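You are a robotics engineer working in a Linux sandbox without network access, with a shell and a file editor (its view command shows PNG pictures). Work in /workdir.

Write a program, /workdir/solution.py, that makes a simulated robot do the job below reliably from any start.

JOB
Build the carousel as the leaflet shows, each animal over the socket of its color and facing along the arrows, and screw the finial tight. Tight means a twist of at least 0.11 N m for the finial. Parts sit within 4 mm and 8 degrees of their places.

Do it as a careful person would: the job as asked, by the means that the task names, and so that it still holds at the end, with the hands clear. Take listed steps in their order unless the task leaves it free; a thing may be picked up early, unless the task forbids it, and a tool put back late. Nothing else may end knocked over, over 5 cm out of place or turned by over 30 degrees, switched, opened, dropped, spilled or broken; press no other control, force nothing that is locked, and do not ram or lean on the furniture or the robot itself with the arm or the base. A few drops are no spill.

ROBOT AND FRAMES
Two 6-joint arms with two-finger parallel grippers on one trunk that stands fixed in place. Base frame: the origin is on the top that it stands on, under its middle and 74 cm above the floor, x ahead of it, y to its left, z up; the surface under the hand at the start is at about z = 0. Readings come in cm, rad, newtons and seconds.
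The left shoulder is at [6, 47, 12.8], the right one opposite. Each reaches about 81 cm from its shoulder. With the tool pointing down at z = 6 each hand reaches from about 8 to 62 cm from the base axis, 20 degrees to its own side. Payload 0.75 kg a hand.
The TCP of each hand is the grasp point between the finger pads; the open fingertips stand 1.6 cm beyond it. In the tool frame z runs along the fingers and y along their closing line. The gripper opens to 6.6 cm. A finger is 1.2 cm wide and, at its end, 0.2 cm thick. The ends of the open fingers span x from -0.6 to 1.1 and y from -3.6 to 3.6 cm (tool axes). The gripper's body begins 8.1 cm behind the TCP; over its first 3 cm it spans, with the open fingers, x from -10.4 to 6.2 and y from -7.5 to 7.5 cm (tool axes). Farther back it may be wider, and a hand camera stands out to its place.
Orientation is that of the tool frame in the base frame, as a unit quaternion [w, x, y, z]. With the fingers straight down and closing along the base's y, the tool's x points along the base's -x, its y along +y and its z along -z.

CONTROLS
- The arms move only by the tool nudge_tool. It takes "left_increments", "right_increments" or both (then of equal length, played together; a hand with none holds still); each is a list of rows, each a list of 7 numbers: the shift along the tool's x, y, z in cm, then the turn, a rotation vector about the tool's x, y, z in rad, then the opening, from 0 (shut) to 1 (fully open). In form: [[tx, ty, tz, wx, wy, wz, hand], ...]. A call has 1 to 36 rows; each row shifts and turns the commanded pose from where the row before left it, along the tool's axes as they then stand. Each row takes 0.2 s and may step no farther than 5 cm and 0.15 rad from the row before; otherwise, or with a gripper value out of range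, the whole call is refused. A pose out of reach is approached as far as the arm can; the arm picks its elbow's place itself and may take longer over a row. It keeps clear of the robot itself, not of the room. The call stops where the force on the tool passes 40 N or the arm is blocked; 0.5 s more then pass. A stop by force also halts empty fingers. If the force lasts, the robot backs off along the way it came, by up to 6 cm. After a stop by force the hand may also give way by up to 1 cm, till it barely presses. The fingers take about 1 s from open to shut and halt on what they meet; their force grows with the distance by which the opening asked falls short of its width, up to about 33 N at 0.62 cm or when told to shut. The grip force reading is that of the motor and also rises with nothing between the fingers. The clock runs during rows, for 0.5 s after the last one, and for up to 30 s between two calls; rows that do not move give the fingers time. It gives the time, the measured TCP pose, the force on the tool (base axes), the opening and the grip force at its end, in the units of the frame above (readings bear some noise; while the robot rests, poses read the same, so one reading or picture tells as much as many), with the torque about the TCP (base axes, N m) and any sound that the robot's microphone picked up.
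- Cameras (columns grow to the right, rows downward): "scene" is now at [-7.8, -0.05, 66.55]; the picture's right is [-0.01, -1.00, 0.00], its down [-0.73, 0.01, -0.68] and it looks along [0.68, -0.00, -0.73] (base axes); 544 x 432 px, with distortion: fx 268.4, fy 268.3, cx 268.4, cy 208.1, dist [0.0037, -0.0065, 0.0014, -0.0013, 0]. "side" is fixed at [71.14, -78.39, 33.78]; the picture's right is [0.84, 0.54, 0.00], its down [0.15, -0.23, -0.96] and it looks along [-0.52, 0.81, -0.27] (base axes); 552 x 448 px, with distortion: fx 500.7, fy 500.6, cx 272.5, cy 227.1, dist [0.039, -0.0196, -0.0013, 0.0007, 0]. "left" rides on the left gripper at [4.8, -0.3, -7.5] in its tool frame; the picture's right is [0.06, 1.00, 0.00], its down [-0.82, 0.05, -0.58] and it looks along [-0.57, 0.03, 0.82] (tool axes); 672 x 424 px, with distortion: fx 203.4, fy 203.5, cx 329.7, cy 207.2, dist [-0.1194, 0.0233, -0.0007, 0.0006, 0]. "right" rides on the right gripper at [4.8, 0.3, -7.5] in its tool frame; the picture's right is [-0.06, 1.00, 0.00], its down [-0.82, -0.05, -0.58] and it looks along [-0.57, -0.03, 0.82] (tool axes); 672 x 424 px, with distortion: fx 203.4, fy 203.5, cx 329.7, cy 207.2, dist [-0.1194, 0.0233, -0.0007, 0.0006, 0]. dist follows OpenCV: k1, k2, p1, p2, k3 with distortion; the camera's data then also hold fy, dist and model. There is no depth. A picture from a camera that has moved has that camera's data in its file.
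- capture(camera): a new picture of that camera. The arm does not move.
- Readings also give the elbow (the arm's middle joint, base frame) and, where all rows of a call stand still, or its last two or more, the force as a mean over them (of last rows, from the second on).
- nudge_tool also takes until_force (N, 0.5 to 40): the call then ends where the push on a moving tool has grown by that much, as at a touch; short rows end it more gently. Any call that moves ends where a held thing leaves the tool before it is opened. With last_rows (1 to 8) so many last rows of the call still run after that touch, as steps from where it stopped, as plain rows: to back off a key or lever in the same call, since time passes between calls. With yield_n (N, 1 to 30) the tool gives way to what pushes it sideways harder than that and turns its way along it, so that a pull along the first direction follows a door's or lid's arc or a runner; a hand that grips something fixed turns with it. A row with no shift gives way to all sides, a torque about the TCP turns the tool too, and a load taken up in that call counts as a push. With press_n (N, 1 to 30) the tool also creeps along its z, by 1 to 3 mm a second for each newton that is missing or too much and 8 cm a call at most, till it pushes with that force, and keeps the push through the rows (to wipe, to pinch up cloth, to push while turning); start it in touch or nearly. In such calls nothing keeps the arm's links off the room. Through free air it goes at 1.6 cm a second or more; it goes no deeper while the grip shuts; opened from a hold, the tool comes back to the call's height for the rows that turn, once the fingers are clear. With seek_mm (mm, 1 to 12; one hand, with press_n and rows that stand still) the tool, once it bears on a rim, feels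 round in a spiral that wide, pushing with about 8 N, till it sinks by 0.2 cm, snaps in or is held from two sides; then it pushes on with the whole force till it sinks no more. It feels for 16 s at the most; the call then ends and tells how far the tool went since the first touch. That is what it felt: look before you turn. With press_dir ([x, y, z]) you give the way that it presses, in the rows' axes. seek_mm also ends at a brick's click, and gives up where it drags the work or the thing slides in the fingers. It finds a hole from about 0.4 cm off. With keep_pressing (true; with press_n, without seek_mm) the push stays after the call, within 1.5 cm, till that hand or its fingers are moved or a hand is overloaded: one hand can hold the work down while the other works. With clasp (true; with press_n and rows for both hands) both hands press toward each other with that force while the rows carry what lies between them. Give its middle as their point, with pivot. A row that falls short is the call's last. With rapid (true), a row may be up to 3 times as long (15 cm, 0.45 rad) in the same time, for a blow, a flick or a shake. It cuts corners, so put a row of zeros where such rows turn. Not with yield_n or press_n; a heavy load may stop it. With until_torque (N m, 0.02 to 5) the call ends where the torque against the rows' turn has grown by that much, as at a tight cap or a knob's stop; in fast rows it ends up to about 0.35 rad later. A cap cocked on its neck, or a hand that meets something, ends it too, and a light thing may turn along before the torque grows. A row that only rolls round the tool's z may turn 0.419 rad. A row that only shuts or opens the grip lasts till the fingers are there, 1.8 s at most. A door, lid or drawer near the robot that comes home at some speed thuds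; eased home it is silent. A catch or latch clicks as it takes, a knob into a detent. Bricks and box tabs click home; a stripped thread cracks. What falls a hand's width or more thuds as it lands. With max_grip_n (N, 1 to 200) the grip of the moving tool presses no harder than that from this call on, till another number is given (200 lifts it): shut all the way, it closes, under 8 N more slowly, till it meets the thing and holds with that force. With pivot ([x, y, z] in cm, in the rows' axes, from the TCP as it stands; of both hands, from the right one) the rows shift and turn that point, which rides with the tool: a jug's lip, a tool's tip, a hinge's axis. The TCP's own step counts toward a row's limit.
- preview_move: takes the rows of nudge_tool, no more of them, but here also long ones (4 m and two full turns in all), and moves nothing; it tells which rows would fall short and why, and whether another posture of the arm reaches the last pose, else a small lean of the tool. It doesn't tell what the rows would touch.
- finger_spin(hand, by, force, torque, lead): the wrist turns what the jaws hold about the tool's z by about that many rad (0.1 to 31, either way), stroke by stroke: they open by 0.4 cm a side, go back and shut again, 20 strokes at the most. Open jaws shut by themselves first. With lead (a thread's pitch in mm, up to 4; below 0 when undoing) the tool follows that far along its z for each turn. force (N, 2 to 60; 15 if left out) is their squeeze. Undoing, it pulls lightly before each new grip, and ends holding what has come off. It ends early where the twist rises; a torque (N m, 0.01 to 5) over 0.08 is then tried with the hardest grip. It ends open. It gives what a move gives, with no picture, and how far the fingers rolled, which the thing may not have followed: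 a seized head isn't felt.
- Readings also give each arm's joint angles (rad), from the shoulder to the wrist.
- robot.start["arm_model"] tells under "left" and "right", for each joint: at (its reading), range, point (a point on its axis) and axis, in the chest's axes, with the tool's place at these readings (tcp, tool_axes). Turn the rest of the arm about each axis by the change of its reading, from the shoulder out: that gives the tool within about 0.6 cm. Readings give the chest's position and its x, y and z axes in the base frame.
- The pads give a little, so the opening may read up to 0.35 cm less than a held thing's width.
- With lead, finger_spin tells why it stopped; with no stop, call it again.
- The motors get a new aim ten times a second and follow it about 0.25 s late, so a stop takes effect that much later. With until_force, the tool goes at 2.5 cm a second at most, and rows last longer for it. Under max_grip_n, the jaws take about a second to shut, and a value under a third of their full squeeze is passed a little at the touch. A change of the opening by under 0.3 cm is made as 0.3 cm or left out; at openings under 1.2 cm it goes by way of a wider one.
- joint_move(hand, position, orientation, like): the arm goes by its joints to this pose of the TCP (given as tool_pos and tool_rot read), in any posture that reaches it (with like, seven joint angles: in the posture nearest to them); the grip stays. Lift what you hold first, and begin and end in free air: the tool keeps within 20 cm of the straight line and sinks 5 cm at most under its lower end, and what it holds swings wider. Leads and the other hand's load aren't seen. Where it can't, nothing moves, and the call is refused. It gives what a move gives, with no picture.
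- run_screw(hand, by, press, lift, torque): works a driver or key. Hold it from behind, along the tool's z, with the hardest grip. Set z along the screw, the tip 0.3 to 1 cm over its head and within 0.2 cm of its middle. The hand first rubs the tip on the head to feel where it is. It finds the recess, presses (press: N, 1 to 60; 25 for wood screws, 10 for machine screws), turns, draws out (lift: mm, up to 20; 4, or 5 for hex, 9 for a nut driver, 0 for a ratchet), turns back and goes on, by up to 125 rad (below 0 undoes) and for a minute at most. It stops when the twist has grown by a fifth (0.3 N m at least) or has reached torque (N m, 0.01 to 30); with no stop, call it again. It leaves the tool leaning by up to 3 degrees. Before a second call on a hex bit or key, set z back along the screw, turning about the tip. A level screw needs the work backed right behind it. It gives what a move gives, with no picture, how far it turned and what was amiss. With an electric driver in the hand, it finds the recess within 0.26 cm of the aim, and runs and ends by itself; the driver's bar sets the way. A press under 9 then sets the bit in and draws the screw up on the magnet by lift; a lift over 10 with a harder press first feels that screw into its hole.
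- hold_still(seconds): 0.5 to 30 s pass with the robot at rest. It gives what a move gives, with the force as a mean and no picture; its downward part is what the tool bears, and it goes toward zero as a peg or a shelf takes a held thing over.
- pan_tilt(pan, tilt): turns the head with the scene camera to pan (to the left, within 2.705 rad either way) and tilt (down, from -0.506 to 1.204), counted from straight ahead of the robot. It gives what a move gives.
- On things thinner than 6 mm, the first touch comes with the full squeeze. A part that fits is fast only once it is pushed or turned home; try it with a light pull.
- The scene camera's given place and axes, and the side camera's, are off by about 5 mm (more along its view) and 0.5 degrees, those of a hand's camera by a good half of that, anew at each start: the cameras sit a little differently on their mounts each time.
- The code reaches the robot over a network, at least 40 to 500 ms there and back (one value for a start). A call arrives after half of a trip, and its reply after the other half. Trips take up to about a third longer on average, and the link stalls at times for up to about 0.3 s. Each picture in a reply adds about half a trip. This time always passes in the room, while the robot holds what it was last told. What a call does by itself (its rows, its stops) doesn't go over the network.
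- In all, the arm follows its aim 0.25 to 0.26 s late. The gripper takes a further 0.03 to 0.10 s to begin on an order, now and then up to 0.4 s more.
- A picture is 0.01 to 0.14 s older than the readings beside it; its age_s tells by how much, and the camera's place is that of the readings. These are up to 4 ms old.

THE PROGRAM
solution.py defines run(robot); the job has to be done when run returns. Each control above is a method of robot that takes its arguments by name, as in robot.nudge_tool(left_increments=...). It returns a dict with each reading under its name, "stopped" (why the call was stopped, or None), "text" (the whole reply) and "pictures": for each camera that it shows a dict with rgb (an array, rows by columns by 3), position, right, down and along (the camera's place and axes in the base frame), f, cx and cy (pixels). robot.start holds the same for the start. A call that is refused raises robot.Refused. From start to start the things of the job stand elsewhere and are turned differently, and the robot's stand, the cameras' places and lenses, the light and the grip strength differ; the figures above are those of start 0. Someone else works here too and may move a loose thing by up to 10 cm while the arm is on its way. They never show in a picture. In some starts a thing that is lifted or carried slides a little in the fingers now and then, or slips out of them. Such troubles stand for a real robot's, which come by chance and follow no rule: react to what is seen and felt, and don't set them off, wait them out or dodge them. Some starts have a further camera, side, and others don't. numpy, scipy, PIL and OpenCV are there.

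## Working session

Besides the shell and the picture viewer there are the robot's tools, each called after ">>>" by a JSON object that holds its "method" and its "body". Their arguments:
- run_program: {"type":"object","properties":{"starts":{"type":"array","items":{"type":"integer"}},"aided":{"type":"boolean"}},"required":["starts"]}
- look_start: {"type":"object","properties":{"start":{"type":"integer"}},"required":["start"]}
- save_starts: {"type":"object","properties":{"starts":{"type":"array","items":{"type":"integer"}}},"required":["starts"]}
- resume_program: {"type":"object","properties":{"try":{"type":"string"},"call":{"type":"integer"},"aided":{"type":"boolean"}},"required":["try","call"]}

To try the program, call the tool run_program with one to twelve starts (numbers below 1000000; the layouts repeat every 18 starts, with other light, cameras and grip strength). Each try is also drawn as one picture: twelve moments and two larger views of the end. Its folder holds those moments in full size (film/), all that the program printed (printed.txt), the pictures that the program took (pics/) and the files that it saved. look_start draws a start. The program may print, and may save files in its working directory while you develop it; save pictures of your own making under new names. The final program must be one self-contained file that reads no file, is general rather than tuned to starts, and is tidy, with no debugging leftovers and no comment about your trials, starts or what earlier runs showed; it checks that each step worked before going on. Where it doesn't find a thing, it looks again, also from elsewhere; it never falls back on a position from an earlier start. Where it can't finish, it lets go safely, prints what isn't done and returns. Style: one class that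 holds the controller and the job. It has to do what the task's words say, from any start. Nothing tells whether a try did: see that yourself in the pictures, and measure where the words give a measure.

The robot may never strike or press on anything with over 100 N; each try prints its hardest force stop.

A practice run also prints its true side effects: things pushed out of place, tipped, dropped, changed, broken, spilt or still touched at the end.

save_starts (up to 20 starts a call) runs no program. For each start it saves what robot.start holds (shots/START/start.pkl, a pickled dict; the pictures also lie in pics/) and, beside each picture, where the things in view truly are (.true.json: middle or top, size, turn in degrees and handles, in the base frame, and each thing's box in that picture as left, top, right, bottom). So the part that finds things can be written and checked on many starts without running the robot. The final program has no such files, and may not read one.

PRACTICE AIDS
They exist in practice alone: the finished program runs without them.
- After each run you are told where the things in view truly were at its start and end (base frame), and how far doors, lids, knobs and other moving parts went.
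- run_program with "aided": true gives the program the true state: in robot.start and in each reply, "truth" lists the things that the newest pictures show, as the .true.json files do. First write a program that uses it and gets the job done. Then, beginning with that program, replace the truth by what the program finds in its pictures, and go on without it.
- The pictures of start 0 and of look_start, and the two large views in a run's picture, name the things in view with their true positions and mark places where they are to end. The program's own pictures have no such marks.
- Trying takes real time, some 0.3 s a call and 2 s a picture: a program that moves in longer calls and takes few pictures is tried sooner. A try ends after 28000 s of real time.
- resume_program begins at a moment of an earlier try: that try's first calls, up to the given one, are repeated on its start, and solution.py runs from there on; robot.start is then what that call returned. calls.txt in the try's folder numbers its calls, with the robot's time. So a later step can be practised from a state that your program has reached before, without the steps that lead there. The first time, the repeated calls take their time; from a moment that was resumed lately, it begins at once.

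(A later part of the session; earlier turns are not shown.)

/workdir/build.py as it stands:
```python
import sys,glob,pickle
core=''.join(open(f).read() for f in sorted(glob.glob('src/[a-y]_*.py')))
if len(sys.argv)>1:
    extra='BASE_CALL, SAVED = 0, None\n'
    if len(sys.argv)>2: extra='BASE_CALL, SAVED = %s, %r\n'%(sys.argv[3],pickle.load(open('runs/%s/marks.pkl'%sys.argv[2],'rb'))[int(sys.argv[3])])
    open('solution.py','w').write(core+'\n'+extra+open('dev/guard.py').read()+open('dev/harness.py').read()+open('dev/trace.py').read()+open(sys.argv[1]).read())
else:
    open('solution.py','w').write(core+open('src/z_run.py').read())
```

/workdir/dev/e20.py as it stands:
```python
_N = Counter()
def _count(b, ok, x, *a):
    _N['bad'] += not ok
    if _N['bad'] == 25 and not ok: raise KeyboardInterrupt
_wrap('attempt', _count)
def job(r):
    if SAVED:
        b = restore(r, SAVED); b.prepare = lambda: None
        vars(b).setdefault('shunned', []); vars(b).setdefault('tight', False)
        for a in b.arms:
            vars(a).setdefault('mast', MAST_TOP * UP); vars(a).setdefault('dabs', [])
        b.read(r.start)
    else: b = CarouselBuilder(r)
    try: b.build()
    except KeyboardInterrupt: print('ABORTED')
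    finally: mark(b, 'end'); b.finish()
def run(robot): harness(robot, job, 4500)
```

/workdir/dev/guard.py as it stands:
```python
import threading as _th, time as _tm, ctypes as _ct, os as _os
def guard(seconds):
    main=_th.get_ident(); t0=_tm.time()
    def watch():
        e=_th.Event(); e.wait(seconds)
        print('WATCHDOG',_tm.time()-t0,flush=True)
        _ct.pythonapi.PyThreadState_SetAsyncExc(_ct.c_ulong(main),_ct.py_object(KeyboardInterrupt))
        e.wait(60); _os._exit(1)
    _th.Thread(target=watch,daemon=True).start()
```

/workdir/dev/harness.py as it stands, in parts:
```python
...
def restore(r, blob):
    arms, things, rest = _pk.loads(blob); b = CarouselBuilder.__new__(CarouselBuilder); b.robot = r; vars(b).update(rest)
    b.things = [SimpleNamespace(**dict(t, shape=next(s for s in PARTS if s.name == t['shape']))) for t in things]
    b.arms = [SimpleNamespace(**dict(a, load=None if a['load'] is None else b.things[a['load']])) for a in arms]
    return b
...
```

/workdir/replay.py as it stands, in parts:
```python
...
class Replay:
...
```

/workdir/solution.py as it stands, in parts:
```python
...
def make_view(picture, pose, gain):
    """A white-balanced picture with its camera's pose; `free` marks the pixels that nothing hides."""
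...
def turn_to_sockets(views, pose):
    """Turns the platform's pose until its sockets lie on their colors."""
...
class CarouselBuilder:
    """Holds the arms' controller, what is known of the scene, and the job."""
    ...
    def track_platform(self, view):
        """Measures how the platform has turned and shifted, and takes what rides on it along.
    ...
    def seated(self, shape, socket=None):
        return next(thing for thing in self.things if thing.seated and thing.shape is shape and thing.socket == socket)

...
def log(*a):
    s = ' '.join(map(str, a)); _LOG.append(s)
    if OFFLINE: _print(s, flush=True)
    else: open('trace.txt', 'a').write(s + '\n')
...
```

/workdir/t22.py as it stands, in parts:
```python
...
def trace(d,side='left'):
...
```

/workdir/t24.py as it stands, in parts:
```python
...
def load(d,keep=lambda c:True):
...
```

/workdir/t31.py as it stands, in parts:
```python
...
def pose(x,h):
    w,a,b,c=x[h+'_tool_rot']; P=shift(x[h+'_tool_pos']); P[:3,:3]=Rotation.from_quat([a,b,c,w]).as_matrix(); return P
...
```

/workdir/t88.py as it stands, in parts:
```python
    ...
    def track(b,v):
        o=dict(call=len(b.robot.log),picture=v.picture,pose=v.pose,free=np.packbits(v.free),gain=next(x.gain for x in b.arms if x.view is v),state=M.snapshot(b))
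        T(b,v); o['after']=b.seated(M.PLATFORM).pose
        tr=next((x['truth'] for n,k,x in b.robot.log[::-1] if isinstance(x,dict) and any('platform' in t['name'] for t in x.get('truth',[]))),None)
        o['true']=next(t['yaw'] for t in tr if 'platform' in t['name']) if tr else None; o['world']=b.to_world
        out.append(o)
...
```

```bash
cd /workdir && python3 build.py dev/e20.py && cat dev/harness.py | head -60; cat > t89.py <<'E'
import sys,pickle,numpy as np,builtins
import solution as S
P=builtins.print
def yaw(p): return np.degrees(np.arctan2(p[1,0],p[0,0]))
wrap=lambda a:(a+180)%360-180
for run in sys.argv[1:]:
    L=pickle.load(open(f'runs/{run}/track.pkl','rb')); P(run)
    for o in L:
        b=S.restore(None,o['state'])
        v=S.make_view(o['picture'],o['pose'],o['gain']); v.free=np.unpackbits(o['free'])[:v.free.size].reshape(v.free.shape).astype(bool)
        before=b.seated(S.PLATFORM).pose.copy()
        b.track_platform(v); new=b.seated(S.PLATFORM).pose
        W=np.linalg.inv(o['world']); t=o['true']
        f=lambda p: wrap(yaw(W@p)-t) if t is not None else np.nan
        e=[f(before),f(o['after']),f(new)]
        flag='  <<<<' if abs(e[2])>4 or abs(e[2]-e[1])>2 else ''
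        if flag or abs(e[0])>4: P('  call',o['call'],'err before %.1f old %.1f new %.1f'%tuple(e),'dxy',np.round(new[:2,3]-o['after'][:2,3],2),flag)
E
(python3 t89.py 036_start92 036_start97 033_start70 032_start48 > o1.txt 2>&1 &  python3 t89.py 036_start93 033_start61 033_start60 033_start67 > o2.txt 2>&1; wait); cat o1.txt o2.txt
```

```text
# ---- dev harness
import pickle as _pk, traceback as _tb
np.set_printoptions(precision=2, suppress=True, linewidth=200)
class Tap:
    def __init__(s, r): s.r = r; s.log = []; s.start = r.start; s.Refused = r.Refused; s.last = r.start
    def __getattr__(s, a):
        def f(**k):
            try: x = getattr(s.r, a)(**k)
            except s.Refused as e:
                s.log.append((a, k, str(e))); print('REFUSED', a, e); raise
            y = dict(x); y['pictures'] = {n: {u: v for u, v in c.items() if u != 'rgb'} for n, c in x.get('pictures', {}).items()}
            s.log.append((a, k, y))
            if 'clock' in x and 'left_width' in x: s.last = x
            return x
        return f
def harness(robot, job, seconds):
    guard(seconds); t = Tap(robot)
    try: job(t)
    except BaseException: _tb.print_exc(file=__import__('sys').stdout)
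    finally:
        if not hasattr(type(robot), 'offline'): _pk.dump((dict(robot.start, pictures={}), t.log), open('log.pkl', 'wb'))
        print('calls', len(t.log), 'clock', t.last.get('clock'), 'cpu', round(_tm.process_time()))
def snapshot(b):
    """builder state as plain data"""
    idx = lambda t: next((i for i, u in enumerate(b.things) if u is t), None)
    arms = [{k: v for k, v in vars(a).items() if k not in ('view', 'load')} | {'load': idx(a.load)} for a in b.arms]
    things = [dict(vars(t), shape=t.shape.name) for t in b.things]
    rest = {k: v for k, v in vars(b).items() if k not in ('arms', 'things', 'robot') and not callable(v)}
    return _pk.dumps((arms, things, rest))
def restore(r, blob):
    arms, things, rest = _pk.loads(blob); b = CarouselBuilder.__new__(CarouselBuilder); b.robot = r; vars(b).update(rest)
    b.things = [SimpleNamespace(**dict(t, shape=next(s for s in PARTS if s.name == t['shape']))) for t in things]
    b.arms = [SimpleNamespace(**dict(a, load=None if a['load'] is None else b.things[a['load']])) for a in arms]
    return b
MARKS = {}
def mark(b, label):
    n = BASE_CALL + len(b.robot.log); MARKS[n] = snapshot(b); print('--', label, 'call', n, 't', b.robot.last.get('clock'), flush=True)
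    if not hasattr(type(b.robot.r), 'offline'): _pk.dump(MARKS, open('marks.pkl', 'wb'))
036_start92
  call 499 err before 1.0 old 83.5 new 0.5 dxy [-0.03 -0.02]   <<<<
  call 501 err before 83.5 old 83.5 new -0.9 dxy [-0.14 -0.03]   <<<<
  call 503 err before 83.5 old 83.5 new -0.1 dxy [ 0.03 -0.1 ]   <<<<
  call 606 err before 83.5 old 83.5 new 83.5 dxy [0. 0.]   <<<<
  call 644 err before 82.5 old 82.5 new 82.5 dxy [0. 0.]   <<<<
  call 676 err before 84.5 old 84.5 new 84.5 dxy [0. 0.]   <<<<
036_start97
  call 314 err before 4.0 old 0.5 new 0.4 dxy [0. 0.] 
  call 354 err before 0.5 old -143.7 new 0.5 dxy [0.04 0.38]   <<<<
  call 357 err before -143.7 old 0.3 new 0.4 dxy [-0.  0.] 
  call 488 err before 5.4 old 5.4 new 5.4 dxy [0. 0.]   <<<<
  call 501 err before 5.4 old 0.5 new 0.5 dxy [-0. -0.] 
033_start70
  call 501 err before 0.3 old -102.8 new 0.5 dxy [-0.   -0.01]   <<<<
  call 505 err before -102.8 old -11.7 new -0.2 dxy [ 0.01 -0.  ]   <<<<
  call 507 err before -11.7 old 0.7 new 0.5 dxy [0.01 0.  ] 
032_start48
  call 408 err before 7.8 old -0.4 new -0.4 dxy [-0. -0.] 
  call 427 err before -8.4 old -1.3 new -1.2 dxy [-0. -0.] 
  call 525 err before 5.8 old 82.8 new 5.8 dxy [-0.03 -0.01]   <<<<
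  call 527 err before 82.8 old 82.8 new 0.1 dxy [0.03 0.04]   <<<<
  call 529 err before 82.8 old 0.0 new -0.1 dxy [-0. -0.] 
036_start93
  call 689 err before 0.6 old 86.9 new 0.3 dxy [-0.01 -0.01]   <<<<
  call 691 err before 86.9 old 86.9 new -0.1 dxy [-0.06  0.01]   <<<<
  call 693 err before 86.9 old -0.1 new -0.2 dxy [0. 0.] 
033_start61
  call 547 err before -6.1 old -0.4 new -0.3 dxy [0. 0.] 
  call 574 err before 2.4 old -97.8 new 0.2 dxy [-0.02 -0.02]   <<<<
  call 577 err before -97.8 old -11.3 new -0.4 dxy [0.   0.01]   <<<<
  call 579 err before -11.3 old -1.3 new -2.3 dxy [-0.01 -0.  ] 
033_start60
  call 696 err before -23.6 old -23.6 new -23.6 dxy [0. 0.]   <<<<
  call 698 err before -23.6 old -23.6 new -23.6 dxy [0. 0.]   <<<<
  call 909 err before -5.6 old -5.6 new -5.6 dxy [0. 0.]   <<<<
  call 922 err before -9.6 old -9.6 new -9.6 dxy [0. 0.]   <<<<
  call 924 err before -9.6 old -9.6 new -9.6 dxy [0. 0.]   <<<<
  call 926 err before -9.6 old -9.6 new -9.6 dxy [0. 0.]   <<<<
  call 968 err before 32.4 old 32.4 new 32.4 dxy [0. 0.]   <<<<
  call 982 err before 33.4 old -22.0 new 33.4 dxy [ 0.08 -0.15]   <<<<
  call 985 err before -22.0 old -3.9 new -22.0 dxy [0.06 0.17]   <<<<
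  call 987 err before -3.9 old -20.8 new -20.8 dxy [-0. -0.]   <<<<
033_start67
  call 505 err before 2.4 old 46.6 new -0.1 dxy [-0.01 -0.  ]   <<<<
  call 508 err before 46.6 old 46.6 new -0.1 dxy [0.05 0.02]   <<<<
  call 510 err before 46.6 old 0.2 new 0.1 dxy [0.   0.01] 
```

```bash
cd /workdir && cat > t90.py <<'E'
import sys,os,importlib.util,io,contextlib,pickle,numpy as np,builtins,traceback
from replay import Replay
import solution as S
P=builtins.print
for run in sys.argv[1:]:
    d='runs/'+run
    sp=importlib.util.spec_from_file_location('old',d+'/solution.py'); M=importlib.util.module_from_spec(sp); sp.loader.exec_module(M)
    out=[]; T=M.turn_to_sockets; R=Replay(d)
    def tt(views,pose):
        a=T(views,pose); b=S.turn_to_sockets(views,pose); who=traceback.extract_stack()[-2].name
        out.append((who,round(float(np.degrees(np.arccos(np.clip(a[:3,0]@b[:3,0],-1,1)))))))
        return a
    M.turn_to_sockets=tt; M.guard=lambda s:None
    R.log=R.log[:130]; M.OFFLINE=True; M.CarouselBuilder.finish=lambda b:None
    with contextlib.redirect_stdout(io.StringIO()): M.run(R)
    P(run,[o for o in out if o[0]!='track_platform'],flush=True)
E
(timeout 280 python3 t90.py 036_start90 036_start91 036_start92 036_start93 036_start95 036_start97 > o1.txt 2>&1 & timeout 280 python3 t90.py 036_start99 036_start100 036_start101 036_start103 036_start105 036_start107 > o2.txt 2>&1; wait); cat o1.txt o2.txt; sed -n 30,75p src/g_work.py
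```

```text
036_start90 [('locate', 0), ('feel', 2), ('feel', 0), ('feel', 0), ('feel', 0), ('feel', 2), ('feel', 0), ('feel', 0), ('feel', 6), ('feel', 6), ('feel', 8), ('feel', 2), ('feel', 6), ('feel', 4), ('feel', 0), ('feel', 0), ('feel', 0), ('feel', 2), ('feel', 2), ('feel', 0), ('feel', 4), ('feel', 2), ('feel', 2), ('feel', 0), ('feel', 2), ('feel', 0), ('feel', 10), ('feel', 0), ('feel', 0), ('feel', 0), ('feel', 0), ('feel', 2), ('feel', 0), ('feel', 2), ('feel', 0), ('feel', 2), ('feel', 6), ('feel', 4), ('feel', 6), ('feel', 10), ('feel', 0), ('feel', 0), ('feel', 0), ('feel', 0), ('feel', 0), ('feel', 0), ('feel', 0), ('feel', 2), ('feel', 2), ('feel', 6), ('feel', 4), ('feel', 0), ('feel', 10)]
036_start91 [('locate', 0), ('feel', 0), ('feel', 4), ('feel', 0), ('feel', 2), ('feel', 2), ('feel', 2), ('feel', 2), ('feel', 0), ('feel', 6), ('feel', 6), ('feel', 14), ('feel', 98), ('feel', 96), ('feel', 0), ('feel', 2), ('feel', 2), ('feel', 2), ('feel', 2), ('feel', 0), ('feel', 2), ('feel', 0), ('feel', 6), ('feel', 16), ('feel', 14), ('feel', 10), ('feel', 178), ('feel', 0), ('feel', 0), ('feel', 2), ('feel', 2), ('feel', 2), ('feel', 0), ('feel', 2), ('feel', 0), ('feel', 0), ('feel', 0), ('feel', 14), ('feel', 0), ('feel', 116), ('feel', 0), ('feel', 2), ('feel', 2), ('feel', 2), ('feel', 0), ('feel', 0), ('feel', 2), ('feel', 0), ('feel', 0), ('feel', 16), ('feel', 14), ('feel', 20), ('feel', 10)]
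036_start92 [('locate', 0), ('locate', 0), ('feel', 0), ('feel', 0), ('feel', 0), ('feel', 2), ('feel', 2), ('feel', 0), ('feel', 0), ('feel', 72), ('feel', 0), ('feel', 0), ('feel', 14), ('feel', 0), ('feel', 0), ('feel', 0), ('feel', 2), ('feel', 0), ('feel', 2), ('feel', 0), ('feel', 2), ('feel', 0), ('feel', 0), ('feel', 0), ('feel', 0), ('feel', 16), ('feel', 34), ('feel', 0), ('feel', 0), ('feel', 0), ('feel', 2), ('feel', 2), ('feel', 2), ('feel', 2), ('feel', 0), ('feel', 2), ('feel', 4), ('feel', 0), ('feel', 16), ('feel', 2), ('feel', 0), ('feel', 0), ('feel', 2), ('feel', 0), ('feel', 2), ('feel', 2), ('feel', 0), ('feel', 0), ('feel', 2), ('feel', 4), ('feel', 0), ('feel', 12), ('feel', 2), ('feel', 0)]
036_start93 [('locate', 0), ('feel', 2), ('feel', 2), ('feel', 2), ('feel', 4), ('feel', 0), ('feel', 0), ('feel', 0), ('feel', 2), ('feel', 0), ('feel', 0), ('feel', 4), ('feel', 2), ('feel', 2), ('feel', 0), ('feel', 2), ('feel', 0), ('feel', 0), ('feel', 2), ('feel', 0), ('feel', 0), ('feel', 2), ('feel', 0), ('feel', 4), ('feel', 4), ('feel', 2), ('feel', 0), ('feel', 0), ('feel', 0), ('feel', 0), ('feel', 0), ('feel', 0), ('feel', 2), ('feel', 4), ('feel', 0), ('feel', 0), ('feel', 0), ('feel', 0), ('feel', 4), ('feel', 8), ('feel', 0), ('feel', 0), ('feel', 0), ('feel', 0), ('feel', 0), ('feel', 2), ('feel', 2), ('feel', 0), ('feel', 0), ('feel', 4), ('feel', 0), ('feel', 2), ('feel', 2)]
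036_start95 [('locate', 0), ('locate', 0), ('locate', 0), ('feel', 0), ('feel', 0), ('feel', 2), ('feel', 4), ('feel', 0), ('feel', 2), ('feel', 2), ('feel', 6), ('feel', 4), ('feel', 10), ('feel', 14), ('feel', 16), ('feel', 168), ('feel', 2), ('feel', 0), ('feel', 0), ('feel', 2), ('feel', 2), ('feel', 0), ('feel', 0), ('feel', 2), ('feel', 0), ('feel', 0), ('feel', 12), ('feel', 16), ('feel', 0), ('feel', 2), ('feel', 0), ('feel', 0), ('feel', 0), ('feel', 2), ('feel', 0), ('feel', 0), ('feel', 2), ('feel', 0), ('feel', 16), ('feel', 12), ('feel', 18), ('feel', 16), ('feel', 2), ('feel', 0), ('feel', 2), ('feel', 2), ('feel', 2), ('feel', 0), ('feel', 0), ('feel', 2), ('feel', 4), ('feel', 2), ('feel', 12), ('feel', 8), ('feel', 16)]
036_start97 [('locate', 0), ('locate', 0), ('feel', 0), ('feel', 4), ('feel', 0), ('feel', 0), ('feel', 2), ('feel', 2), ('feel', 0), ('feel', 4), ('feel', 0), ('feel', 8), ('feel', 6), ('feel', 18), ('feel', 40), ('feel', 0), ('feel', 2), ('feel', 0), ('feel', 4), ('feel', 2), ('feel', 0), ('feel', 0), ('feel', 2), ('feel', 0), ('feel', 0), ('feel', 10), ('feel', 20), ('feel', 92), ('feel', 0), ('feel', 0), ('feel', 0), ('feel', 2), ('feel', 0), ('feel', 0), ('feel', 0), ('feel', 2), ('feel', 0), ('feel', 0), ('feel', 8), ('feel', 18), ('feel', 140), ('feel', 2), ('feel', 0), ('feel', 0), ('feel', 2), ('feel', 0), ('feel', 0), ('feel', 0), ('feel', 4), ('feel', 2), ('feel', 0), ('feel', 8), ('feel', 18), ('feel', 0)]
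036_start99 [('locate', 0), ('feel', 0), ('feel', 2), ('feel', 0), ('feel', 6), ('feel', 0), ('feel', 2), ('feel', 0), ('feel', 0), ('feel', 2), ('feel', 0), ('feel', 0), ('feel', 0), ('feel', 6), ('feel', 2), ('feel', 0), ('feel', 0), ('feel', 0), ('feel', 0), ('feel', 0), ('feel', 0), ('feel', 0), ('feel', 0), ('feel', 0), ('feel', 2), ('feel', 0), ('feel', 8), ('feel', 2), ('feel', 0), ('feel', 0), ('feel', 0), ('feel', 0), ('feel', 2), ('feel', 0), ('feel', 2), ('feel', 0), ('feel', 0), ('feel', 2), ('feel', 0), ('feel', 0), ('feel', 0), ('feel', 0), ('feel', 0), ('feel', 2), ('feel', 0), ('feel', 2), ('feel', 0), ('feel', 0), ('feel', 0), ('feel', 0), ('feel', 2), ('feel', 2), ('feel', 6)]
036_start100 [('locate', 0), ('feel', 0), ('feel', 0), ('feel', 0), ('feel', 2), ('feel', 0), ('feel', 2), ('feel', 0), ('feel', 0), ('feel', 0), ('feel', 0), ('feel', 2), ('feel', 0), ('feel', 2), ('feel', 0), ('feel', 0), ('feel', 0), ('feel', 2), ('feel', 0), ('feel', 0), ('feel', 2), ('feel', 2), ('feel', 0), ('feel', 2), ('feel', 0), ('feel', 2), ('feel', 0), ('feel', 0), ('feel', 0), ('feel', 0), ('feel', 0), ('feel', 0), ('feel', 0), ('feel', 0), ('feel', 2), ('feel', 0), ('feel', 4), ('feel', 0), ('feel', 0), ('feel', 2), ('feel', 0), ('feel', 0), ('feel', 0), ('feel', 0), ('feel', 0), ('feel', 0), ('feel', 0), ('feel', 2), ('feel', 0), ('feel', 2), ('feel', 0), ('feel', 4), ('feel', 0)]
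036_start101 [('locate', 0), ('feel', 2), ('feel', 2), ('feel', 0), ('feel', 0), ('feel', 0), ('feel', 0), ('feel', 4), ('feel', 0), ('feel', 2), ('feel', 0), ('feel', 4), ('feel', 0), ('feel', 0), ('feel', 2), ('feel', 0), ('feel', 2), ('feel', 0), ('feel', 0), ('feel', 0), ('feel', 0), ('feel', 2), ('feel', 2), ('feel', 0), ('feel', 6), ('feel', 0), ('feel', 2), ('feel', 2), ('feel', 0), ('feel', 0), ('feel', 0), ('feel', 0), ('feel', 0), ('feel', 0), ('feel', 2), ('feel', 2), ('feel', 0), ('feel', 4), ('feel', 0), ('feel', 0), ('feel', 2), ('feel', 0), ('feel', 2), ('feel', 0), ('feel', 0), ('feel', 0), ('feel', 0), ('feel', 2), ('feel', 2), ('feel', 2), ('feel', 4), ('feel', 0), ('feel', 2)]
036_start103 [('locate', 0), ('feel', 2), ('feel', 0), ('feel', 0), ('feel', 2), ('feel', 0), ('feel', 0), ('feel', 2), ('feel', 0), ('feel', 0), ('feel', 2), ('feel', 4), ('feel', 6), ('feel', 0), ('feel', 0), ('feel', 0), ('feel', 0), ('feel', 4), ('feel', 2), ('feel', 0), ('feel', 0), ('feel', 2), ('feel', 2), ('feel', 6), ('feel', 0), ('feel', 6), ('feel', 0), ('feel', 0), ('feel', 0), ('feel', 2), ('feel', 0), ('feel', 2), ('feel', 0), ('feel', 0), ('feel', 0), ('feel', 2), ('feel', 8), ('feel', 0), ('feel', 6), ('feel', 0)]
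036_start105 [('locate', 0), ('feel', 0), ('feel', 4), ('feel', 0), ('feel', 2), ('feel', 2), ('feel', 0), ('feel', 0), ('feel', 6), ('feel', 2), ('feel', 4), ('feel', 10), ('feel', 20), ('feel', 0), ('feel', 0), ('feel', 2), ('feel', 2), ('feel', 2), ('feel', 0), ('feel', 0), ('feel', 2), ('feel', 4), ('feel', 4), ('feel', 10), ('feel', 12), ('feel', 16), ('feel', 2), ('feel', 2), ('feel', 2), ('feel', 2), ('feel', 2), ('feel', 2), ('feel', 2), ('feel', 0), ('feel', 0), ('feel', 12), ('feel', 14), ('feel', 14), ('feel', 14), ('feel', 172), ('feel', 0), ('feel', 0), ('feel', 0), ('feel', 0), ('feel', 2), ('feel', 0), ('feel', 2), ('feel', 6), ('feel', 0), ('feel', 2), ('feel', 0), ('feel', 10), ('feel', 164)]
036_start107 [('locate', 0), ('feel', 0), ('feel', 0), ('feel', 2), ('feel', 4), ('feel', 2), ('feel', 0), ('feel', 0), ('feel', 2), ('feel', 0), ('feel', 2), ('feel', 0), ('feel', 0), ('feel', 4), ('feel', 0), ('feel', 0), ('feel', 2), ('feel', 2), ('feel', 0), ('feel', 0), ('feel', 0), ('feel', 2), ('feel', 0), ('feel', 2), ('feel', 2), ('feel', 8), ('feel', 2), ('feel', 2), ('feel', 0), ('feel', 0), ('feel', 0), ('feel', 0), ('feel', 0), ('feel', 0), ('feel', 0), ('feel', 0), ('feel', 6), ('feel', 0), ('feel', 0), ('feel', 0), ('feel', 2), ('feel', 0), ('feel', 2), ('feel', 0), ('feel', 2), ('feel', 0), ('feel', 2), ('feel', 2), ('feel', 0), ('feel', 2), ('feel', 0), ('feel', 0), ('feel', 0)]
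        self.rise(move.arm, 5)
        self.feel(move.arm)
        self.shunned.pop()

    def check_load(self, arm):
        """Opens fingers that have lost their part, since they may have shut on a rod instead."""
        thing = arm.load
        if thing and arm.width < min(1.0, arm.held - 0.55):
            thing.pose, thing.sure, arm.load = shift([*self.tip(arm)[:2], 3.0]), False, None
            self.grip(arm, 2 * SLACK)
            raise Setback(f"the {thing.shape.name} has slipped out of the hand")

    def feel(self, arm):
        """Measures how the part sits in the hand; returns the view, with the part masked."""
        self.check_load(arm)
        shape, view = arm.load.shape, self.look(arm)
        pads, large = view.tool @ shift([0.35, 0, 1]), shape.radius > 5
        slips = [twist([x, 0, z, 0, angle, 0]) for x, z, angle in SLIPS if abs(angle) <= shape.swing]
        guesses = pads @ np.array(slips) @ inverse(pads) @ view.tool @ arm.hold
        reaches = (14, 8, 5, 3, 2, 2) if large else (8, 5, 3, 2, 2)
        if shape is POLE:
            guesses, reaches = [slide_to_ends(view, guesses[0], pads)], (4, 3, 2, 2)
        if shape is PLATFORM:
            guesses = np.array([turn_to_sockets([view], pose) for pose in guesses])
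        spread = [0.15, 0.05, 0.1, 0.01 + 0.01 * large, 0.015 if shape is WASHER else 0.04, 0.01 + 0.01 * large]
        pose, arm.share = best_fit(view, shape, guesses, spread, reaches, pads, enough=min(0.7, 0.85 * arm.share))
        arm.hold = inverse(view.tool) @ pose
        view.free &= ~widen(silhouette(view, shape.pieces, pose), 3)
        return view

    def release(self, arm):
        """Lets go where the hand is, and rises."""
        if arm.load:
            arm.load.pose = self.tool(arm) @ arm.hold
        self.grip(arm, max(arm.held, arm.width) + SLACK)
        arm.load = None
        with suppress(Setback):
            self.rise(arm, 4)

    def put(self, arm, rests=None):
        """Sets the held part down: in a given resting pose, else where it was or wherever there is room."""
        thing, solids, extra = arm.load, self.solids(arm.load, floors=False), [0.0]
        if rests is None:
            rests, extra = self.rests(thing, solids)
            if thing.shape is not POLE and length(thing.pose[:2, 3]) > BASE.radius + 1:
                rests, extra = np.array([*rests, thing.pose]), [*extra, 1.0 + 5 * (lean_of(thing.pose) > 0.1)]
```

```bash
cd /workdir && cat > t91.py <<'E'
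import sys,os,importlib.util,io,contextlib,pickle,numpy as np,builtins,traceback
from replay import Replay
import solution as S
P=builtins.print
for run in sys.argv[1:]:
    d='runs/'+run; res=[]
    for new in (0,1):
        sp=importlib.util.spec_from_file_location('old',d+'/solution.py'); M=importlib.util.module_from_spec(sp); sp.loader.exec_module(M)
        out=[]; R=Replay(d); F=M.CarouselBuilder.feel
        def feel(b,arm):
            v=F(b,arm)
            if arm.load.shape is M.PLATFORM: out.append((arm.hold.copy(),arm.share))
            return v
        M.CarouselBuilder.feel=feel
        if new: M.turn_to_sockets=S.turn_to_sockets
        M.guard=lambda s:None
        R.log=R.log[:115]; M.OFFLINE=True; M.CarouselBuilder.finish=lambda b:None
        with contextlib.redirect_stdout(io.StringIO()): M.run(R)
        res.append(out)
    P(run,[(round(float(np.linalg.norm(a[:3,3]-b[:3,3])),2),round(float(np.degrees(np.arccos(np.clip((np.trace(a[:3,:3].T@b[:3,:3])-1)/2,-1,1)))),1),round(float(s),2),round(float(t),2)) for (a,s),(b,t) in zip(*res)],flush=True)
E
(timeout 200 python3 t91.py 036_start91 036_start92 036_start95  > o1.txt 2>&1 & timeout 200 python3 t91.py 036_start97 036_start105 036_start90 > o2.txt 2>&1; wait); cat o1.txt o2.txt
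```

```text
036_start91 [(0.0, 0.0, 0.66, 0.66), (0.0, 0.0, 0.74, 0.74), (0.0, 0.0, 0.74, 0.74), (0.0, 0.0, 0.71, 0.71)]
036_start92 [(0.0, 0.0, 0.75, 0.75), (0.0, 0.0, 0.75, 0.75), (0.0, 0.0, 0.75, 0.75)]
036_start95 [(0.0, 0.0, 0.66, 0.66), (0.0, 0.0, 0.73, 0.72), (0.0, 0.0, 0.75, 0.75), (0.0, 0.0, 0.73, 0.73)]
036_start97 [(0.0, 0.0, 0.66, 0.66), (0.0, 0.0, 0.73, 0.73), (0.0, 0.0, 0.72, 0.72), (0.0, 0.0, 0.72, 0.72)]
036_start105 [(0.0, 0.0, 0.73, 0.73), (0.0, 0.0, 0.79, 0.79), (0.0, 0.0, 0.78, 0.78)]
036_start90 [(0.0, 0.0, 0.69, 0.69), (0.0, 0.0, 0.72, 0.72), (0.0, 0.0, 0.72, 0.72), (0.0, 0.0, 0.72, 0.72)]
```

```bash
cd /workdir && cat src/a_geom.py src/b_parts.py src/z_run.py
```

```text
"""Builds the toy carousel with two arms, guided by the head and hand cameras.

Lengths are in cm and angles in rad. Poses are 4x4 matrices, alone or in stacks.
"""
from collections import Counter
from contextlib import suppress
from functools import cache
from itertools import chain, product
from types import SimpleNamespace

import cv2
import numpy as np
from scipy.optimize import least_squares
from scipy.spatial import ConvexHull
from scipy.spatial.transform import Rotation

# ------------------------------------------------------------------ geometry

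X, Y, Z = 0, 1, 2
DEG = np.pi / 180
UP = np.array([0.0, 0.0, 1.0])


def turn(axis, angle):
    angle = np.asarray(angle, float)
    pose = np.tile(np.eye(4), angle.shape + (1, 1))
    i, j = (axis + 1) % 3, (axis + 2) % 3
    pose[..., i, i] = pose[..., j, j] = np.cos(angle)
    pose[..., j, i] = np.sin(angle)
    pose[..., i, j] = -np.sin(angle)
    return pose


def shift(offset):
    offset = np.asarray(offset, float)
    pose = np.tile(np.eye(4), offset.shape[:-1] + (1, 1))
    pose[..., :3, 3] = offset
    return pose


def twist(step):
    """The pose given by a shift and a rotation vector."""
    pose = shift(step[:3])
    pose[:3, :3] = Rotation.from_rotvec(step[3:6]).as_matrix()
    return pose


def untwist(pose):
    return np.r_[pose[:3, 3], Rotation.from_matrix(pose[:3, :3]).as_rotvec()]


def inverse(pose):
    result = np.array(pose)
    result[..., :3, :3] = np.swapaxes(pose[..., :3, :3], -1, -2)
    result[..., :3, 3:] = -result[..., :3, :3] @ pose[..., :3, 3:]
    return result


def carry(pose, points):
    return np.asarray(points, float) @ np.swapaxes(pose[..., :3, :3], -1, -2) + pose[..., None, :3, 3]


def spot_of(pose, point):
    return pose[..., :3, :3] @ np.asarray(point, float) + pose[..., :3, 3]


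def length(vectors):
    return np.linalg.norm(vectors, axis=-1)


def unit(vectors):
    return vectors / (length(vectors)[..., None] + 1e-12)


def wrap(angle):
    return (angle + np.pi) % (2 * np.pi) - np.pi


def heading(vector):
    return np.arctan2(vector[..., 1], vector[..., 0])


def lean_of(pose):
    return np.arccos(np.clip(pose[..., 2, 2], -1, 1))


def aim(azimuth, tilt, roll=np.pi):
    """A tool pointing down, then tilted toward an azimuth. At roll pi the camera is on top."""
    return turn(Z, azimuth) @ turn(Y, np.pi - np.asarray(tilt)) @ turn(Z, roll)


# ---------------------------------------------------------------- kinematics

UPPER_ARM, FOREARM, HAND = (5.955, 0, 30), 30.0, 19.99
UPPER_LENGTH, UPPER_BEND = np.hypot(5.955, 30), np.arctan2(5.955, 30)
LOWEST = np.array([-3.05, -1.81, 0.035, -3.05, 0.12, -3.05])
HIGHEST = np.array([3.05, 1.22, 3.1, 3.05, 2.199, 3.05])
WRIST_REACH = 60.0
CAMERA_MOUNT = {"left": shift([4.75, -0.28, -7.54]) @ turn(Z, -3.46 * DEG) @ turn(Y, -35 * DEG) @ turn(Z, 90 * DEG),
                "right": shift([4.75, 0.28, -7.54]) @ turn(Z, 3.46 * DEG) @ turn(Y, -35 * DEG) @ turn(Z, 90 * DEG)}


def forward(joints):
    """The tool's pose, counted from the shoulder."""
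    q = np.moveaxis(joints, -1, 0)
    return (turn(Z, q[0]) @ turn(Y, q[1]) @ shift(UPPER_ARM) @ turn(Y, q[2]) @ shift(FOREARM * UP)
            @ turn(Z, q[3]) @ turn(Y, q[4]) @ turn(Z, q[5]) @ shift(HAND * UP))


def bend(radius, height):
    """Shoulder and elbow angles that bring the wrist to a radius and a height."""
    cosine = (radius ** 2 + height ** 2 - UPPER_LENGTH ** 2 - FOREARM ** 2) / (2 * UPPER_LENGTH * FOREARM)
    elbow = np.arccos(np.clip(cosine, -1, 1))
    inner = np.arctan2(FOREARM * np.sin(elbow), UPPER_LENGTH + FOREARM * np.cos(elbow))
    return np.arctan2(radius, height) - inner - UPPER_BEND, elbow + UPPER_BEND


def unbend(joints):
    """The wrist's radius and height."""
    upper, fore = joints[..., 1] + UPPER_BEND, joints[..., 1] + joints[..., 2]
    return UPPER_LENGTH * np.sin(upper) + FOREARM * np.sin(fore), UPPER_LENGTH * np.cos(upper) + FOREARM * np.cos(fore)


def backward(pose):
    """Joint angles for a tool pose counted from the shoulder; a pose out of reach stretches the arm."""
    wrist = spot_of(pose, -HAND * UP)
    waist = heading(wrist)
    shoulder, elbow = bend(length(wrist[..., :2]), wrist[..., 2])
    rest = inverse(turn(Z, waist) @ turn(Y, shoulder + elbow)) @ pose
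    return np.stack([waist, shoulder, elbow, heading(rest[..., :3, 2]), lean_of(rest),
                     np.arctan2(rest[..., 2, 1], -rest[..., 2, 0])], -1)


# ------------------------------------------------------------------- the kit
# The world's origin lies on the table under the mast, with the axes of the work board.
# A part's origin is the lower end of its bore, with z along the bore and x toward an animal's nose.

BOARD_TOP, BASE_TOP, MAST_TOP = 1.2, 3.4, 20.3
SOCKET_CIRCLE, SOCKET_FLOOR, SOCKET_TOP, BORE = 5.8, 0.8, 2.2, 0.475
SOCKET_PAINTS = ("blue", "pink", "green", "yellow")


def lathe(profile, middle=(0, 0, 0), sides=28):
    """The corners of a convex turned piece, from (radius, height) pairs."""
    angles = np.arange(sides) * 2 * np.pi / sides
    return np.array([(r * np.cos(a), r * np.sin(a), z) for r, z in profile for a in angles]) + middle


def barrel(radius, height, chamfer, sides=28):
    return lathe([(radius - chamfer, 0), (radius, chamfer), (radius, height - chamfer), (radius - chamfer, height)], sides=sides)


def slab(profile, thickness=1.6):
    return np.array([(x, y, z) for x, z in profile for y in (-thickness / 2, thickness / 2)])


def block(low, high):
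    return np.array(list(product(*zip(low, high))), float)


def solid(corners, rounded=False, pose=np.eye(4)):
    """The box or upright cylinder around some corners, for keeping clear of them."""
    low, high = corners.min(0), corners.max(0)
    return SimpleNamespace(pose=pose @ shift((low + high) / 2), half=(high - low) / 2, rounded=rounded)


def rim(paint, height, facing, middle=(0, 0, 0), radius=BORE, beyond=None):
    """The edge of a bore that opens upward (facing 1) or downward (-1); `beyond` is the height of its other end."""
    ring = lathe([(radius, 0)], middle, 24)
    return SimpleNamespace(paint=paint, facing=facing, points=ring + np.outer(height, UP),
                           beyond=None if beyond is None else ring + np.outer(beyond, UP))


def through(paint, height):
    """Both edges of a bore that runs right through a part."""
    return [rim(paint, 0, -1, beyond=height), rim(paint, height, 1, beyond=0)]


def make_shape(name, coats, grips=(), rims=(), rounded=True, two_ended=False, patch=None, count=1, bounds=None, swing=1.2):
    """`coats` lists the convex pieces by paint, `bounds` those to keep clear of.

    A grip is a width, its middle, its direction and a cost. `swing` is the largest turn between the pads
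    that a picture can tell reliably.
    """
    pieces = [piece for coat in coats.values() for piece in coat]
    corners = np.concatenate(pieces)
    return SimpleNamespace(name=name, count=count, area=ConvexHull(corners).area / 4 if grips else 0,
                           coats=coats, patch=patch or next(iter(coats)), pieces=pieces, corners=corners,
                           middle=(corners.min(0) + corners.max(0)) / 2, height=corners[:, 2].max(),
                           radius=length(corners[:, :2]).max(), grips=grips, rims=rims, rounded=rounded,
                           two_ended=two_ended, bounds=bounds or pieces, swing=swing)


def across(width, heights):
    """Grips across the bore, the better the earlier."""
    return [(width, (0, 0, height), np.eye(4), 0.15 * k) for k, height in enumerate(heights)]


def spool(name, paint, radius, height, chamfer, heights, **traits):
    return make_shape(name, {paint: [barrel(radius, height, chamfer)]}, across(2 * radius, heights),
                      through(paint, height), two_ended=True, **traits)


def animal(name, paint, profile, pieces, ends):
    """A figure sawn to a profile; `ends` are pairs of profile points by which it can be taken while it lies flat."""
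    profile, grips = np.array(profile), across(1.6, (1.5, 2.0))
    for first, second in np.array(ends):
        (x, z), (dx, dz) = (first + second) / 2, second - first
        grips.append((np.hypot(dx, dz), (x, 0, z), turn(Y, -np.arctan2(dz, dx)) @ turn(Z, np.pi / 2), 2.5))
    back = profile[(np.abs(profile[:, 0]) < 1.3) & (profile[:, 1] > 2) & (profile[:, 1] < 3.1)]
    top = np.interp(lathe([(BORE, 0)], sides=24)[:, 0], *back[back[:, 0].argsort()].T)
    return make_shape(name, {paint: [slab(profile[list(piece)]) for piece in pieces]}, grips,
                      through(paint, top), rounded=False)


def socket_spot(paint):
    return spot_of(turn(Z, SOCKET_PAINTS.index(paint) * np.pi / 2), (SOCKET_CIRCLE, 0, 0))


BOARD = make_shape("board", {"board": [block((-12, -42, BOARD_TOP), (19, 42, BOARD_TOP))]})
BASE = make_shape("base", {"purple": [lathe([(8.5, BOARD_TOP), (8.5, 2.6), (1.6, BASE_TOP)], sides=64)]})
MAST = make_shape("mast", {"steel": [lathe([(0.4, BASE_TOP), (0.4, 19.6), (0.3, MAST_TOP)])]})
MAST_TIP = make_shape("mast tip", {"grey": [lathe([(0.39, 19.8), (0.39, MAST_TOP - 0.1), (0.3, MAST_TOP)])]})
WASHER = spool("washer", "brass", 1.6, 0.4, 0.08, (0.2,), patch="yellow", swing=0)
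PLATFORM = make_shape("platform", {"wood": [barrel(8.2, SOCKET_FLOOR, 0.1, 64), lathe([(1.4, SOCKET_FLOOR), (1.4, 3.0)])],
                                   **{paint: [lathe([(1.0, SOCKET_FLOOR), (1.0, SOCKET_TOP)], socket_spot(paint))]
                                      for paint in SOCKET_PAINTS}}, across(2.8, (2.1,)),
                      [*through("wood", 3.0), *(rim(paint, SOCKET_TOP, 1, socket_spot(paint), 0.42) for paint in SOCKET_PAINTS)])
SOCKETS = {paint: make_shape("socket", {paint: [lathe([(1.0, SOCKET_FLOOR), (1.0, SOCKET_TOP)])]},
                             rims=[rim(paint, SOCKET_TOP, 1, radius=0.42)]) for paint in SOCKET_PAINTS}
TEAL_DRUM = spool("teal drum", "teal", 1.5, 3.6, 0.15, (1.8, 2.6, 1.0))
YELLOW_DRUM = spool("yellow drum", "yellow", 1.5, 3.6, 0.15, (1.8, 2.6, 1.0))
POLE = make_shape("pole", {"white": [barrel(0.4, 9.2, 0.1)]}, across(0.8, (6.0, 7.5, 4.6, 8.4)),
                  two_ended=True, patch="streak", count=4)
SHORT_BEAD = spool("short bead", "red", 0.95, 1.2, 0.25, (0.6, 0.85), count=2)
LONG_BEAD = spool("long bead", "purple", 0.95, 2.8, 0.2, (1.4, 2.0), count=2)
CANOPY = make_shape("canopy", {"striped": [lathe([(8.8, 0), (8.8, 0.85), (1.3, 2.6)], sides=48)],
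                               "red": [lathe([(1.3, 2.6), (1.3, 4.2)])]},
                    across(2.6, (3.5, 3.8)), through("red", 4.2), patch="red",
                    bounds=[lathe([(radius, 0), (radius, top)]) for radius, top in ((8.8, 1.3), (7, 1.9), (4.4, 2.6), (1.3, 4.2))])
RING = spool("crown ring", "blue", 1.4, 1.2, 0.2, (0.6, 0.85))
FINIAL = make_shape("finial", {"orange": [lathe([(0.92, 0), (1.33, 0.35), (1.45, 1.0), (1.46, 1.5), (1.32, 2.0),
                                                 (1.04, 2.4), (0.65, 2.65), (0.2, 2.8)])]},
                    across(2.9, (1.3,)), [rim("orange", 0, -1, radius=0.43)], swing=0.4)
RABBIT = animal("rabbit", "pink",
                [(-1.8, 0), (1.55, 0), (1.7, 1.3), (2.45, 1.55), (2.5, 2.0), (2.2, 2.35), (1.9, 2.65), (1.55, 3.8), (1.1, 3.8),
                 (1.0, 2.65), (0.6, 2.2), (-0.8, 2.35), (-1.65, 1.75), (-2.1, 1.2), (-2.6, 1.1), (-2.6, 0.6), (-2.05, 0.5)],
                [(0, 1, 2, 10, 11, 12, 13, 16), (2, 3, 4, 5, 6, 9, 10), (6, 7, 8, 9), (13, 14, 15, 16)],
                [((-2.6, 1.3), (2.5, 1.3)), ((-2.6, 1.7), (2.5, 1.7)), ((-0.3, 0), (-0.3, 2.35))])
DUCK = animal("duck", "yellow",
              [(-1.6, 0), (1.4, 0), (2.1, 0.65), (2.05, 1.45), (1.65, 2.05), (2.05, 2.55), (2.55, 2.75), (2.05, 3.1), (1.85, 3.5),
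               (1.2, 3.7), (0.7, 3.3), (0.75, 2.15), (-1.25, 2.1), (-2.3, 2.5), (-2.55, 2.5), (-2.35, 0.8)],
              [(0, 1, 2, 3, 4, 11, 12, 15), (4, 5, 7, 8, 9, 10, 11), (5, 6, 7), (12, 13, 14, 15)],
              [((-2.55, 2.4), (2.55, 2.4)), ((-0.4, 0), (-0.4, 2.15))])
WHALE = animal("whale", "blue",
               [(-1.0, 0), (1.95, 0), (2.6, 0.6), (2.55, 1.75), (1.95, 2.55), (0.8, 2.75), (-0.65, 2.25), (-1.4, 1.6), (-1.75, 2.05),
                (-1.4, 2.9), (-2.05, 2.8), (-2.55, 3.0), (-2.45, 2.05), (-2.05, 0.65)],
               [(0, 1, 2, 3, 4, 5, 6, 7, 13), (7, 8, 12, 13), (8, 10, 11, 12), (8, 9, 10)],
               [((-2.55, 1.8), (2.6, 1.8)), ((0.9, 0), (0.9, 2.75))])
SNAIL = animal("snail", "green",
               [(-2.35, 0), (1.85, 0), (2.25, 0.45), (2.25, 1.6), (2.65, 1.95), (2.45, 2.45), (1.7, 2.55), (1.45, 2.05), (1.5, 1.05),
                (1.2, 0.85), (1.0, 2.1), (0.4, 2.9), (-0.5, 3.05), (-1.45, 2.55), (-1.8, 1.55), (-1.65, 0.45)],
               [(9, 10, 11, 12, 13, 14, 15), (0, 1, 2, 8, 9, 15), (2, 3, 7, 8), (3, 4, 5, 6, 7)],
               [((-1.8, 1.8), (2.65, 1.8)), ((-0.3, 0), (-0.3, 3.05))])
SMALL_PARTS = (WASHER, TEAL_DRUM, YELLOW_DRUM, SHORT_BEAD, LONG_BEAD, RABBIT, DUCK, SNAIL, WHALE, RING, FINIAL)
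PARTS = (*SMALL_PARTS, PLATFORM, CANOPY, POLE)
LEAFLET = carry(shift([20.8, 0, 0]) @ turn(Y, -60 * DEG), list(product(np.linspace(0, 30, 7), np.linspace(-21, 22, 9), (-0.5, 0))))
LETTERING = block((-11.6, -5.5, BOARD_TOP), (-10.4, 5.5, BOARD_TOP))
WASHER_SPOT = (-8.5, 12.5, 2.0)
RACK_SPOTS = [(x, 36.5, BOARD_TOP) for x in (-5.5, 0.5, 6.5, 12.5)]
FLOORS = [solid(block((-99, -99, -9), (99, 99, 0))), solid(block((-12, -42, -1), (19, 42, BOARD_TOP)))]
FIXTURES = [solid(lathe([(8.5, 0), (8.5, 2.9)]), True), solid(lathe([(5, 0), (5, BASE_TOP)]), True), solid(MAST.corners, True),
            solid(block((-7.6, 35.3, 0), (14.6, 37.7, 3.2))), solid(block((-9.1, 10.2, 0), (-7.9, 14.8, 2.0))),
            solid(block((0, -21, -0.5), (30, 22, 0)), pose=shift([20.8, 0, 0]) @ turn(Y, -60 * DEG)),
            *(solid(block((8.3, -2, 0), (9.6, 2, 2.2)), pose=turn(Z, k * np.pi / 2 + np.pi / 4)) for k in range(4))]

# ---------------------------------------------------------------- the gripper

# sections of a finger: z, x from and to, y from and to (counted from half the opening)
FINGER = np.array([(-8.0, -2.5, 2.8, 0.7, 3.0), (-6.0, -2.5, 2.8, 0.7, 2.6), (-4.0, -1.9, 2.1, 0.55, 1.8),
                   (-2.0, -1.25, 1.6, 0.3, 1.1), (0.0, -0.6, 1.1, 0.05, 0.4), (1.6, -0.25, 0.9, 0.0, 0.22)])
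WIDEST = 6.6


def finger_balls():
    balls = []
    for z in (1.48, 0.9, 0.3, -0.4, -1.2, -2.1, -3.1, -4.2, -5.5, -7.0):
        back, front, inner, outer = (np.interp(z, FINGER[:, 0], FINGER[:, k]) for k in range(1, 5))
        radius = (outer - inner) / 2
        count = 3 if z > 0.5 else 4
        balls += [(x, inner + radius, z, radius) for x in np.linspace(back + radius, front - radius, count)]
    return np.array(balls)


FINGER_BALLS = finger_balls()
BODY_BALLS = np.array([(x, y, -9.8, 2.1) for x in (-1.6, 1.6) for y in np.linspace(-6.1, 6.1, 6)]
                      + [(4.8, y, z, 1.6) for y in (-0.4, 0.4) for z in (-7.7, -9.5)]
                      + [(x, y, z, 1.6) for x in (-7, -10.1) for y in (-1.1, 1.1) for z in (-10.5, -12.6)]
                      + [(-4.5, 0, -12, 2.5)] + [(0, 0, z, 4.2) for z in (-13, -16.5, -20)])


def hand_balls(opening):
    """Balls (x, y, z, radius) that cover the gripper."""
    finger = FINGER_BALLS + [0, opening / 2, 0, 0]
    return np.concatenate([finger, finger * [1, -1, 1, 1], BODY_BALLS])


def finger_pieces(opening):
    rings = [np.array([(x, y + opening / 2, z) for x in (back, front) for y in (inner, outer)])
             for z, back, front, inner, outer in FINGER]
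    return [np.concatenate(pair) * [1, side, 1] for pair in zip(rings, rings[1:]) for side in (1, -1)]


def distance(solids, points, horizon=9.0):
    """How far points are from the solids, up to a horizon."""
    flat = points.reshape(-1, 3)
    nearest = np.full(len(flat), horizon)
    low, high = flat.min(0, initial=np.inf), flat.max(0, initial=-np.inf)
    for body in solids:
        middle, extent = body.pose[:3, 3], np.abs(body.pose[:3, :3]) @ body.half + horizon
        if np.all((middle + extent > low) & (middle - extent < high)):
            near = np.flatnonzero(np.abs(flat[:, 1] - middle[1]) < extent[1])
            near = near[(np.abs(flat[near, 0] - middle[0]) < extent[0]) & (np.abs(flat[near, 2] - middle[2]) < extent[2])]
            local = np.abs((flat[near] - middle) @ body.pose[:3, :3])
            gaps = np.c_[length(local[:, :2]), local[:, 2]] - body.half[::2] if body.rounded else local - body.half
            nearest[near] = np.minimum(nearest[near], length(np.maximum(gaps, 0)) + np.minimum(gaps.max(1), 0))
    return nearest.reshape(points.shape[:-1])


# points between the pads (x and z of the tool), each with its cost
PINCHES = ((0.35, 1.0, 0.0), (0.3, 0.35, 0.1), (0.35, 1.25, 0.5), (0.05, 1.4, 2.5), (0.6, 1.4, 2.5))
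SLACK = 1.3  # how much wider than a part the fingers open


@cache
def holds_of(name):
    """The ways to hold a part: its pose in the tool's frame, the width held, a cost, and a cost for threading it so."""
    shape = next(shape for shape in PARTS if shape.name == name)
    tilts = np.arange(-90, 90, 7.5) * DEG if shape.two_ended else np.arange(-180, 180, 7.5) * DEG
    sides = np.arange(24) * 15 * DEG if shape is PLATFORM else (0,) if shape.rounded else (0, np.pi)
    hulls = [ConvexHull(piece).equations for piece in shape.pieces]
    found = []
    for (width, middle, way, cost), (x, z, extra), side in product(shape.grips, PINCHES[:5 if shape is WASHER else 3], sides):
        tools, balls = shift(middle) @ way @ aim(side, tilts) @ shift([-x, 0, -z]), hand_balls(width + 0.2)
        points = carry(tools, balls[:, :3])
        gaps = np.min([(points @ hull[:, :3].T + hull[:, 3]).max(2) for hull in hulls], 0) - balls[:, 3]
        for tool in tools[np.all(gaps > np.where(balls[:, 2] < -8, 0.5, 0.0), 1)]:
            slant = np.arccos(unit(spot_of(tool, (4.75, 0, -7.54)))[2]) / DEG
            found.append((inverse(tool), width, cost + extra, ((slant - 10) / 12) ** 2 + 6 * (cost > 1) if slant < 42 else np.inf))
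    return SimpleNamespace(**dict(zip(("poses", "widths", "costs", "threading"), map(np.array, zip(*found)))))


def twins(shape):
    """The turns of a part that leave it the same."""
    if not shape.rounded or shape is PLATFORM:
        return np.eye(4)[None]
    spins = turn(Z, np.arange(24) * 15 * DEG)
    return np.r_[spins, shift(shape.height * UP) @ turn(Y, np.pi) @ spins] if shape.two_ended else spins


def misplacement(shape, pose, seat):
    """How far a part is from a seat: sideways, upward, and by what angle."""
    gap = spot_of(pose, shape.middle) - spot_of(seat, shape.middle)
    if not shape.rounded:
        angle = length(untwist(inverse(seat) @ pose)[3:])
    else:
        angle = np.arccos(min(1.0, abs(pose[2, 2]))) if shape.two_ended else lean_of(pose)
    return length(gap[:2]), gap[2], angle


def sits(shape, pose, seat):
    aside, above, angle = misplacement(shape, pose, seat)
    return aside < 0.7 and above < 0.6 and angle < (8 if shape.rounded else 4.5) * DEG


def run(robot):
    builder = CarouselBuilder(robot)
    try:
        builder.build()
    finally:
        builder.finish()
```

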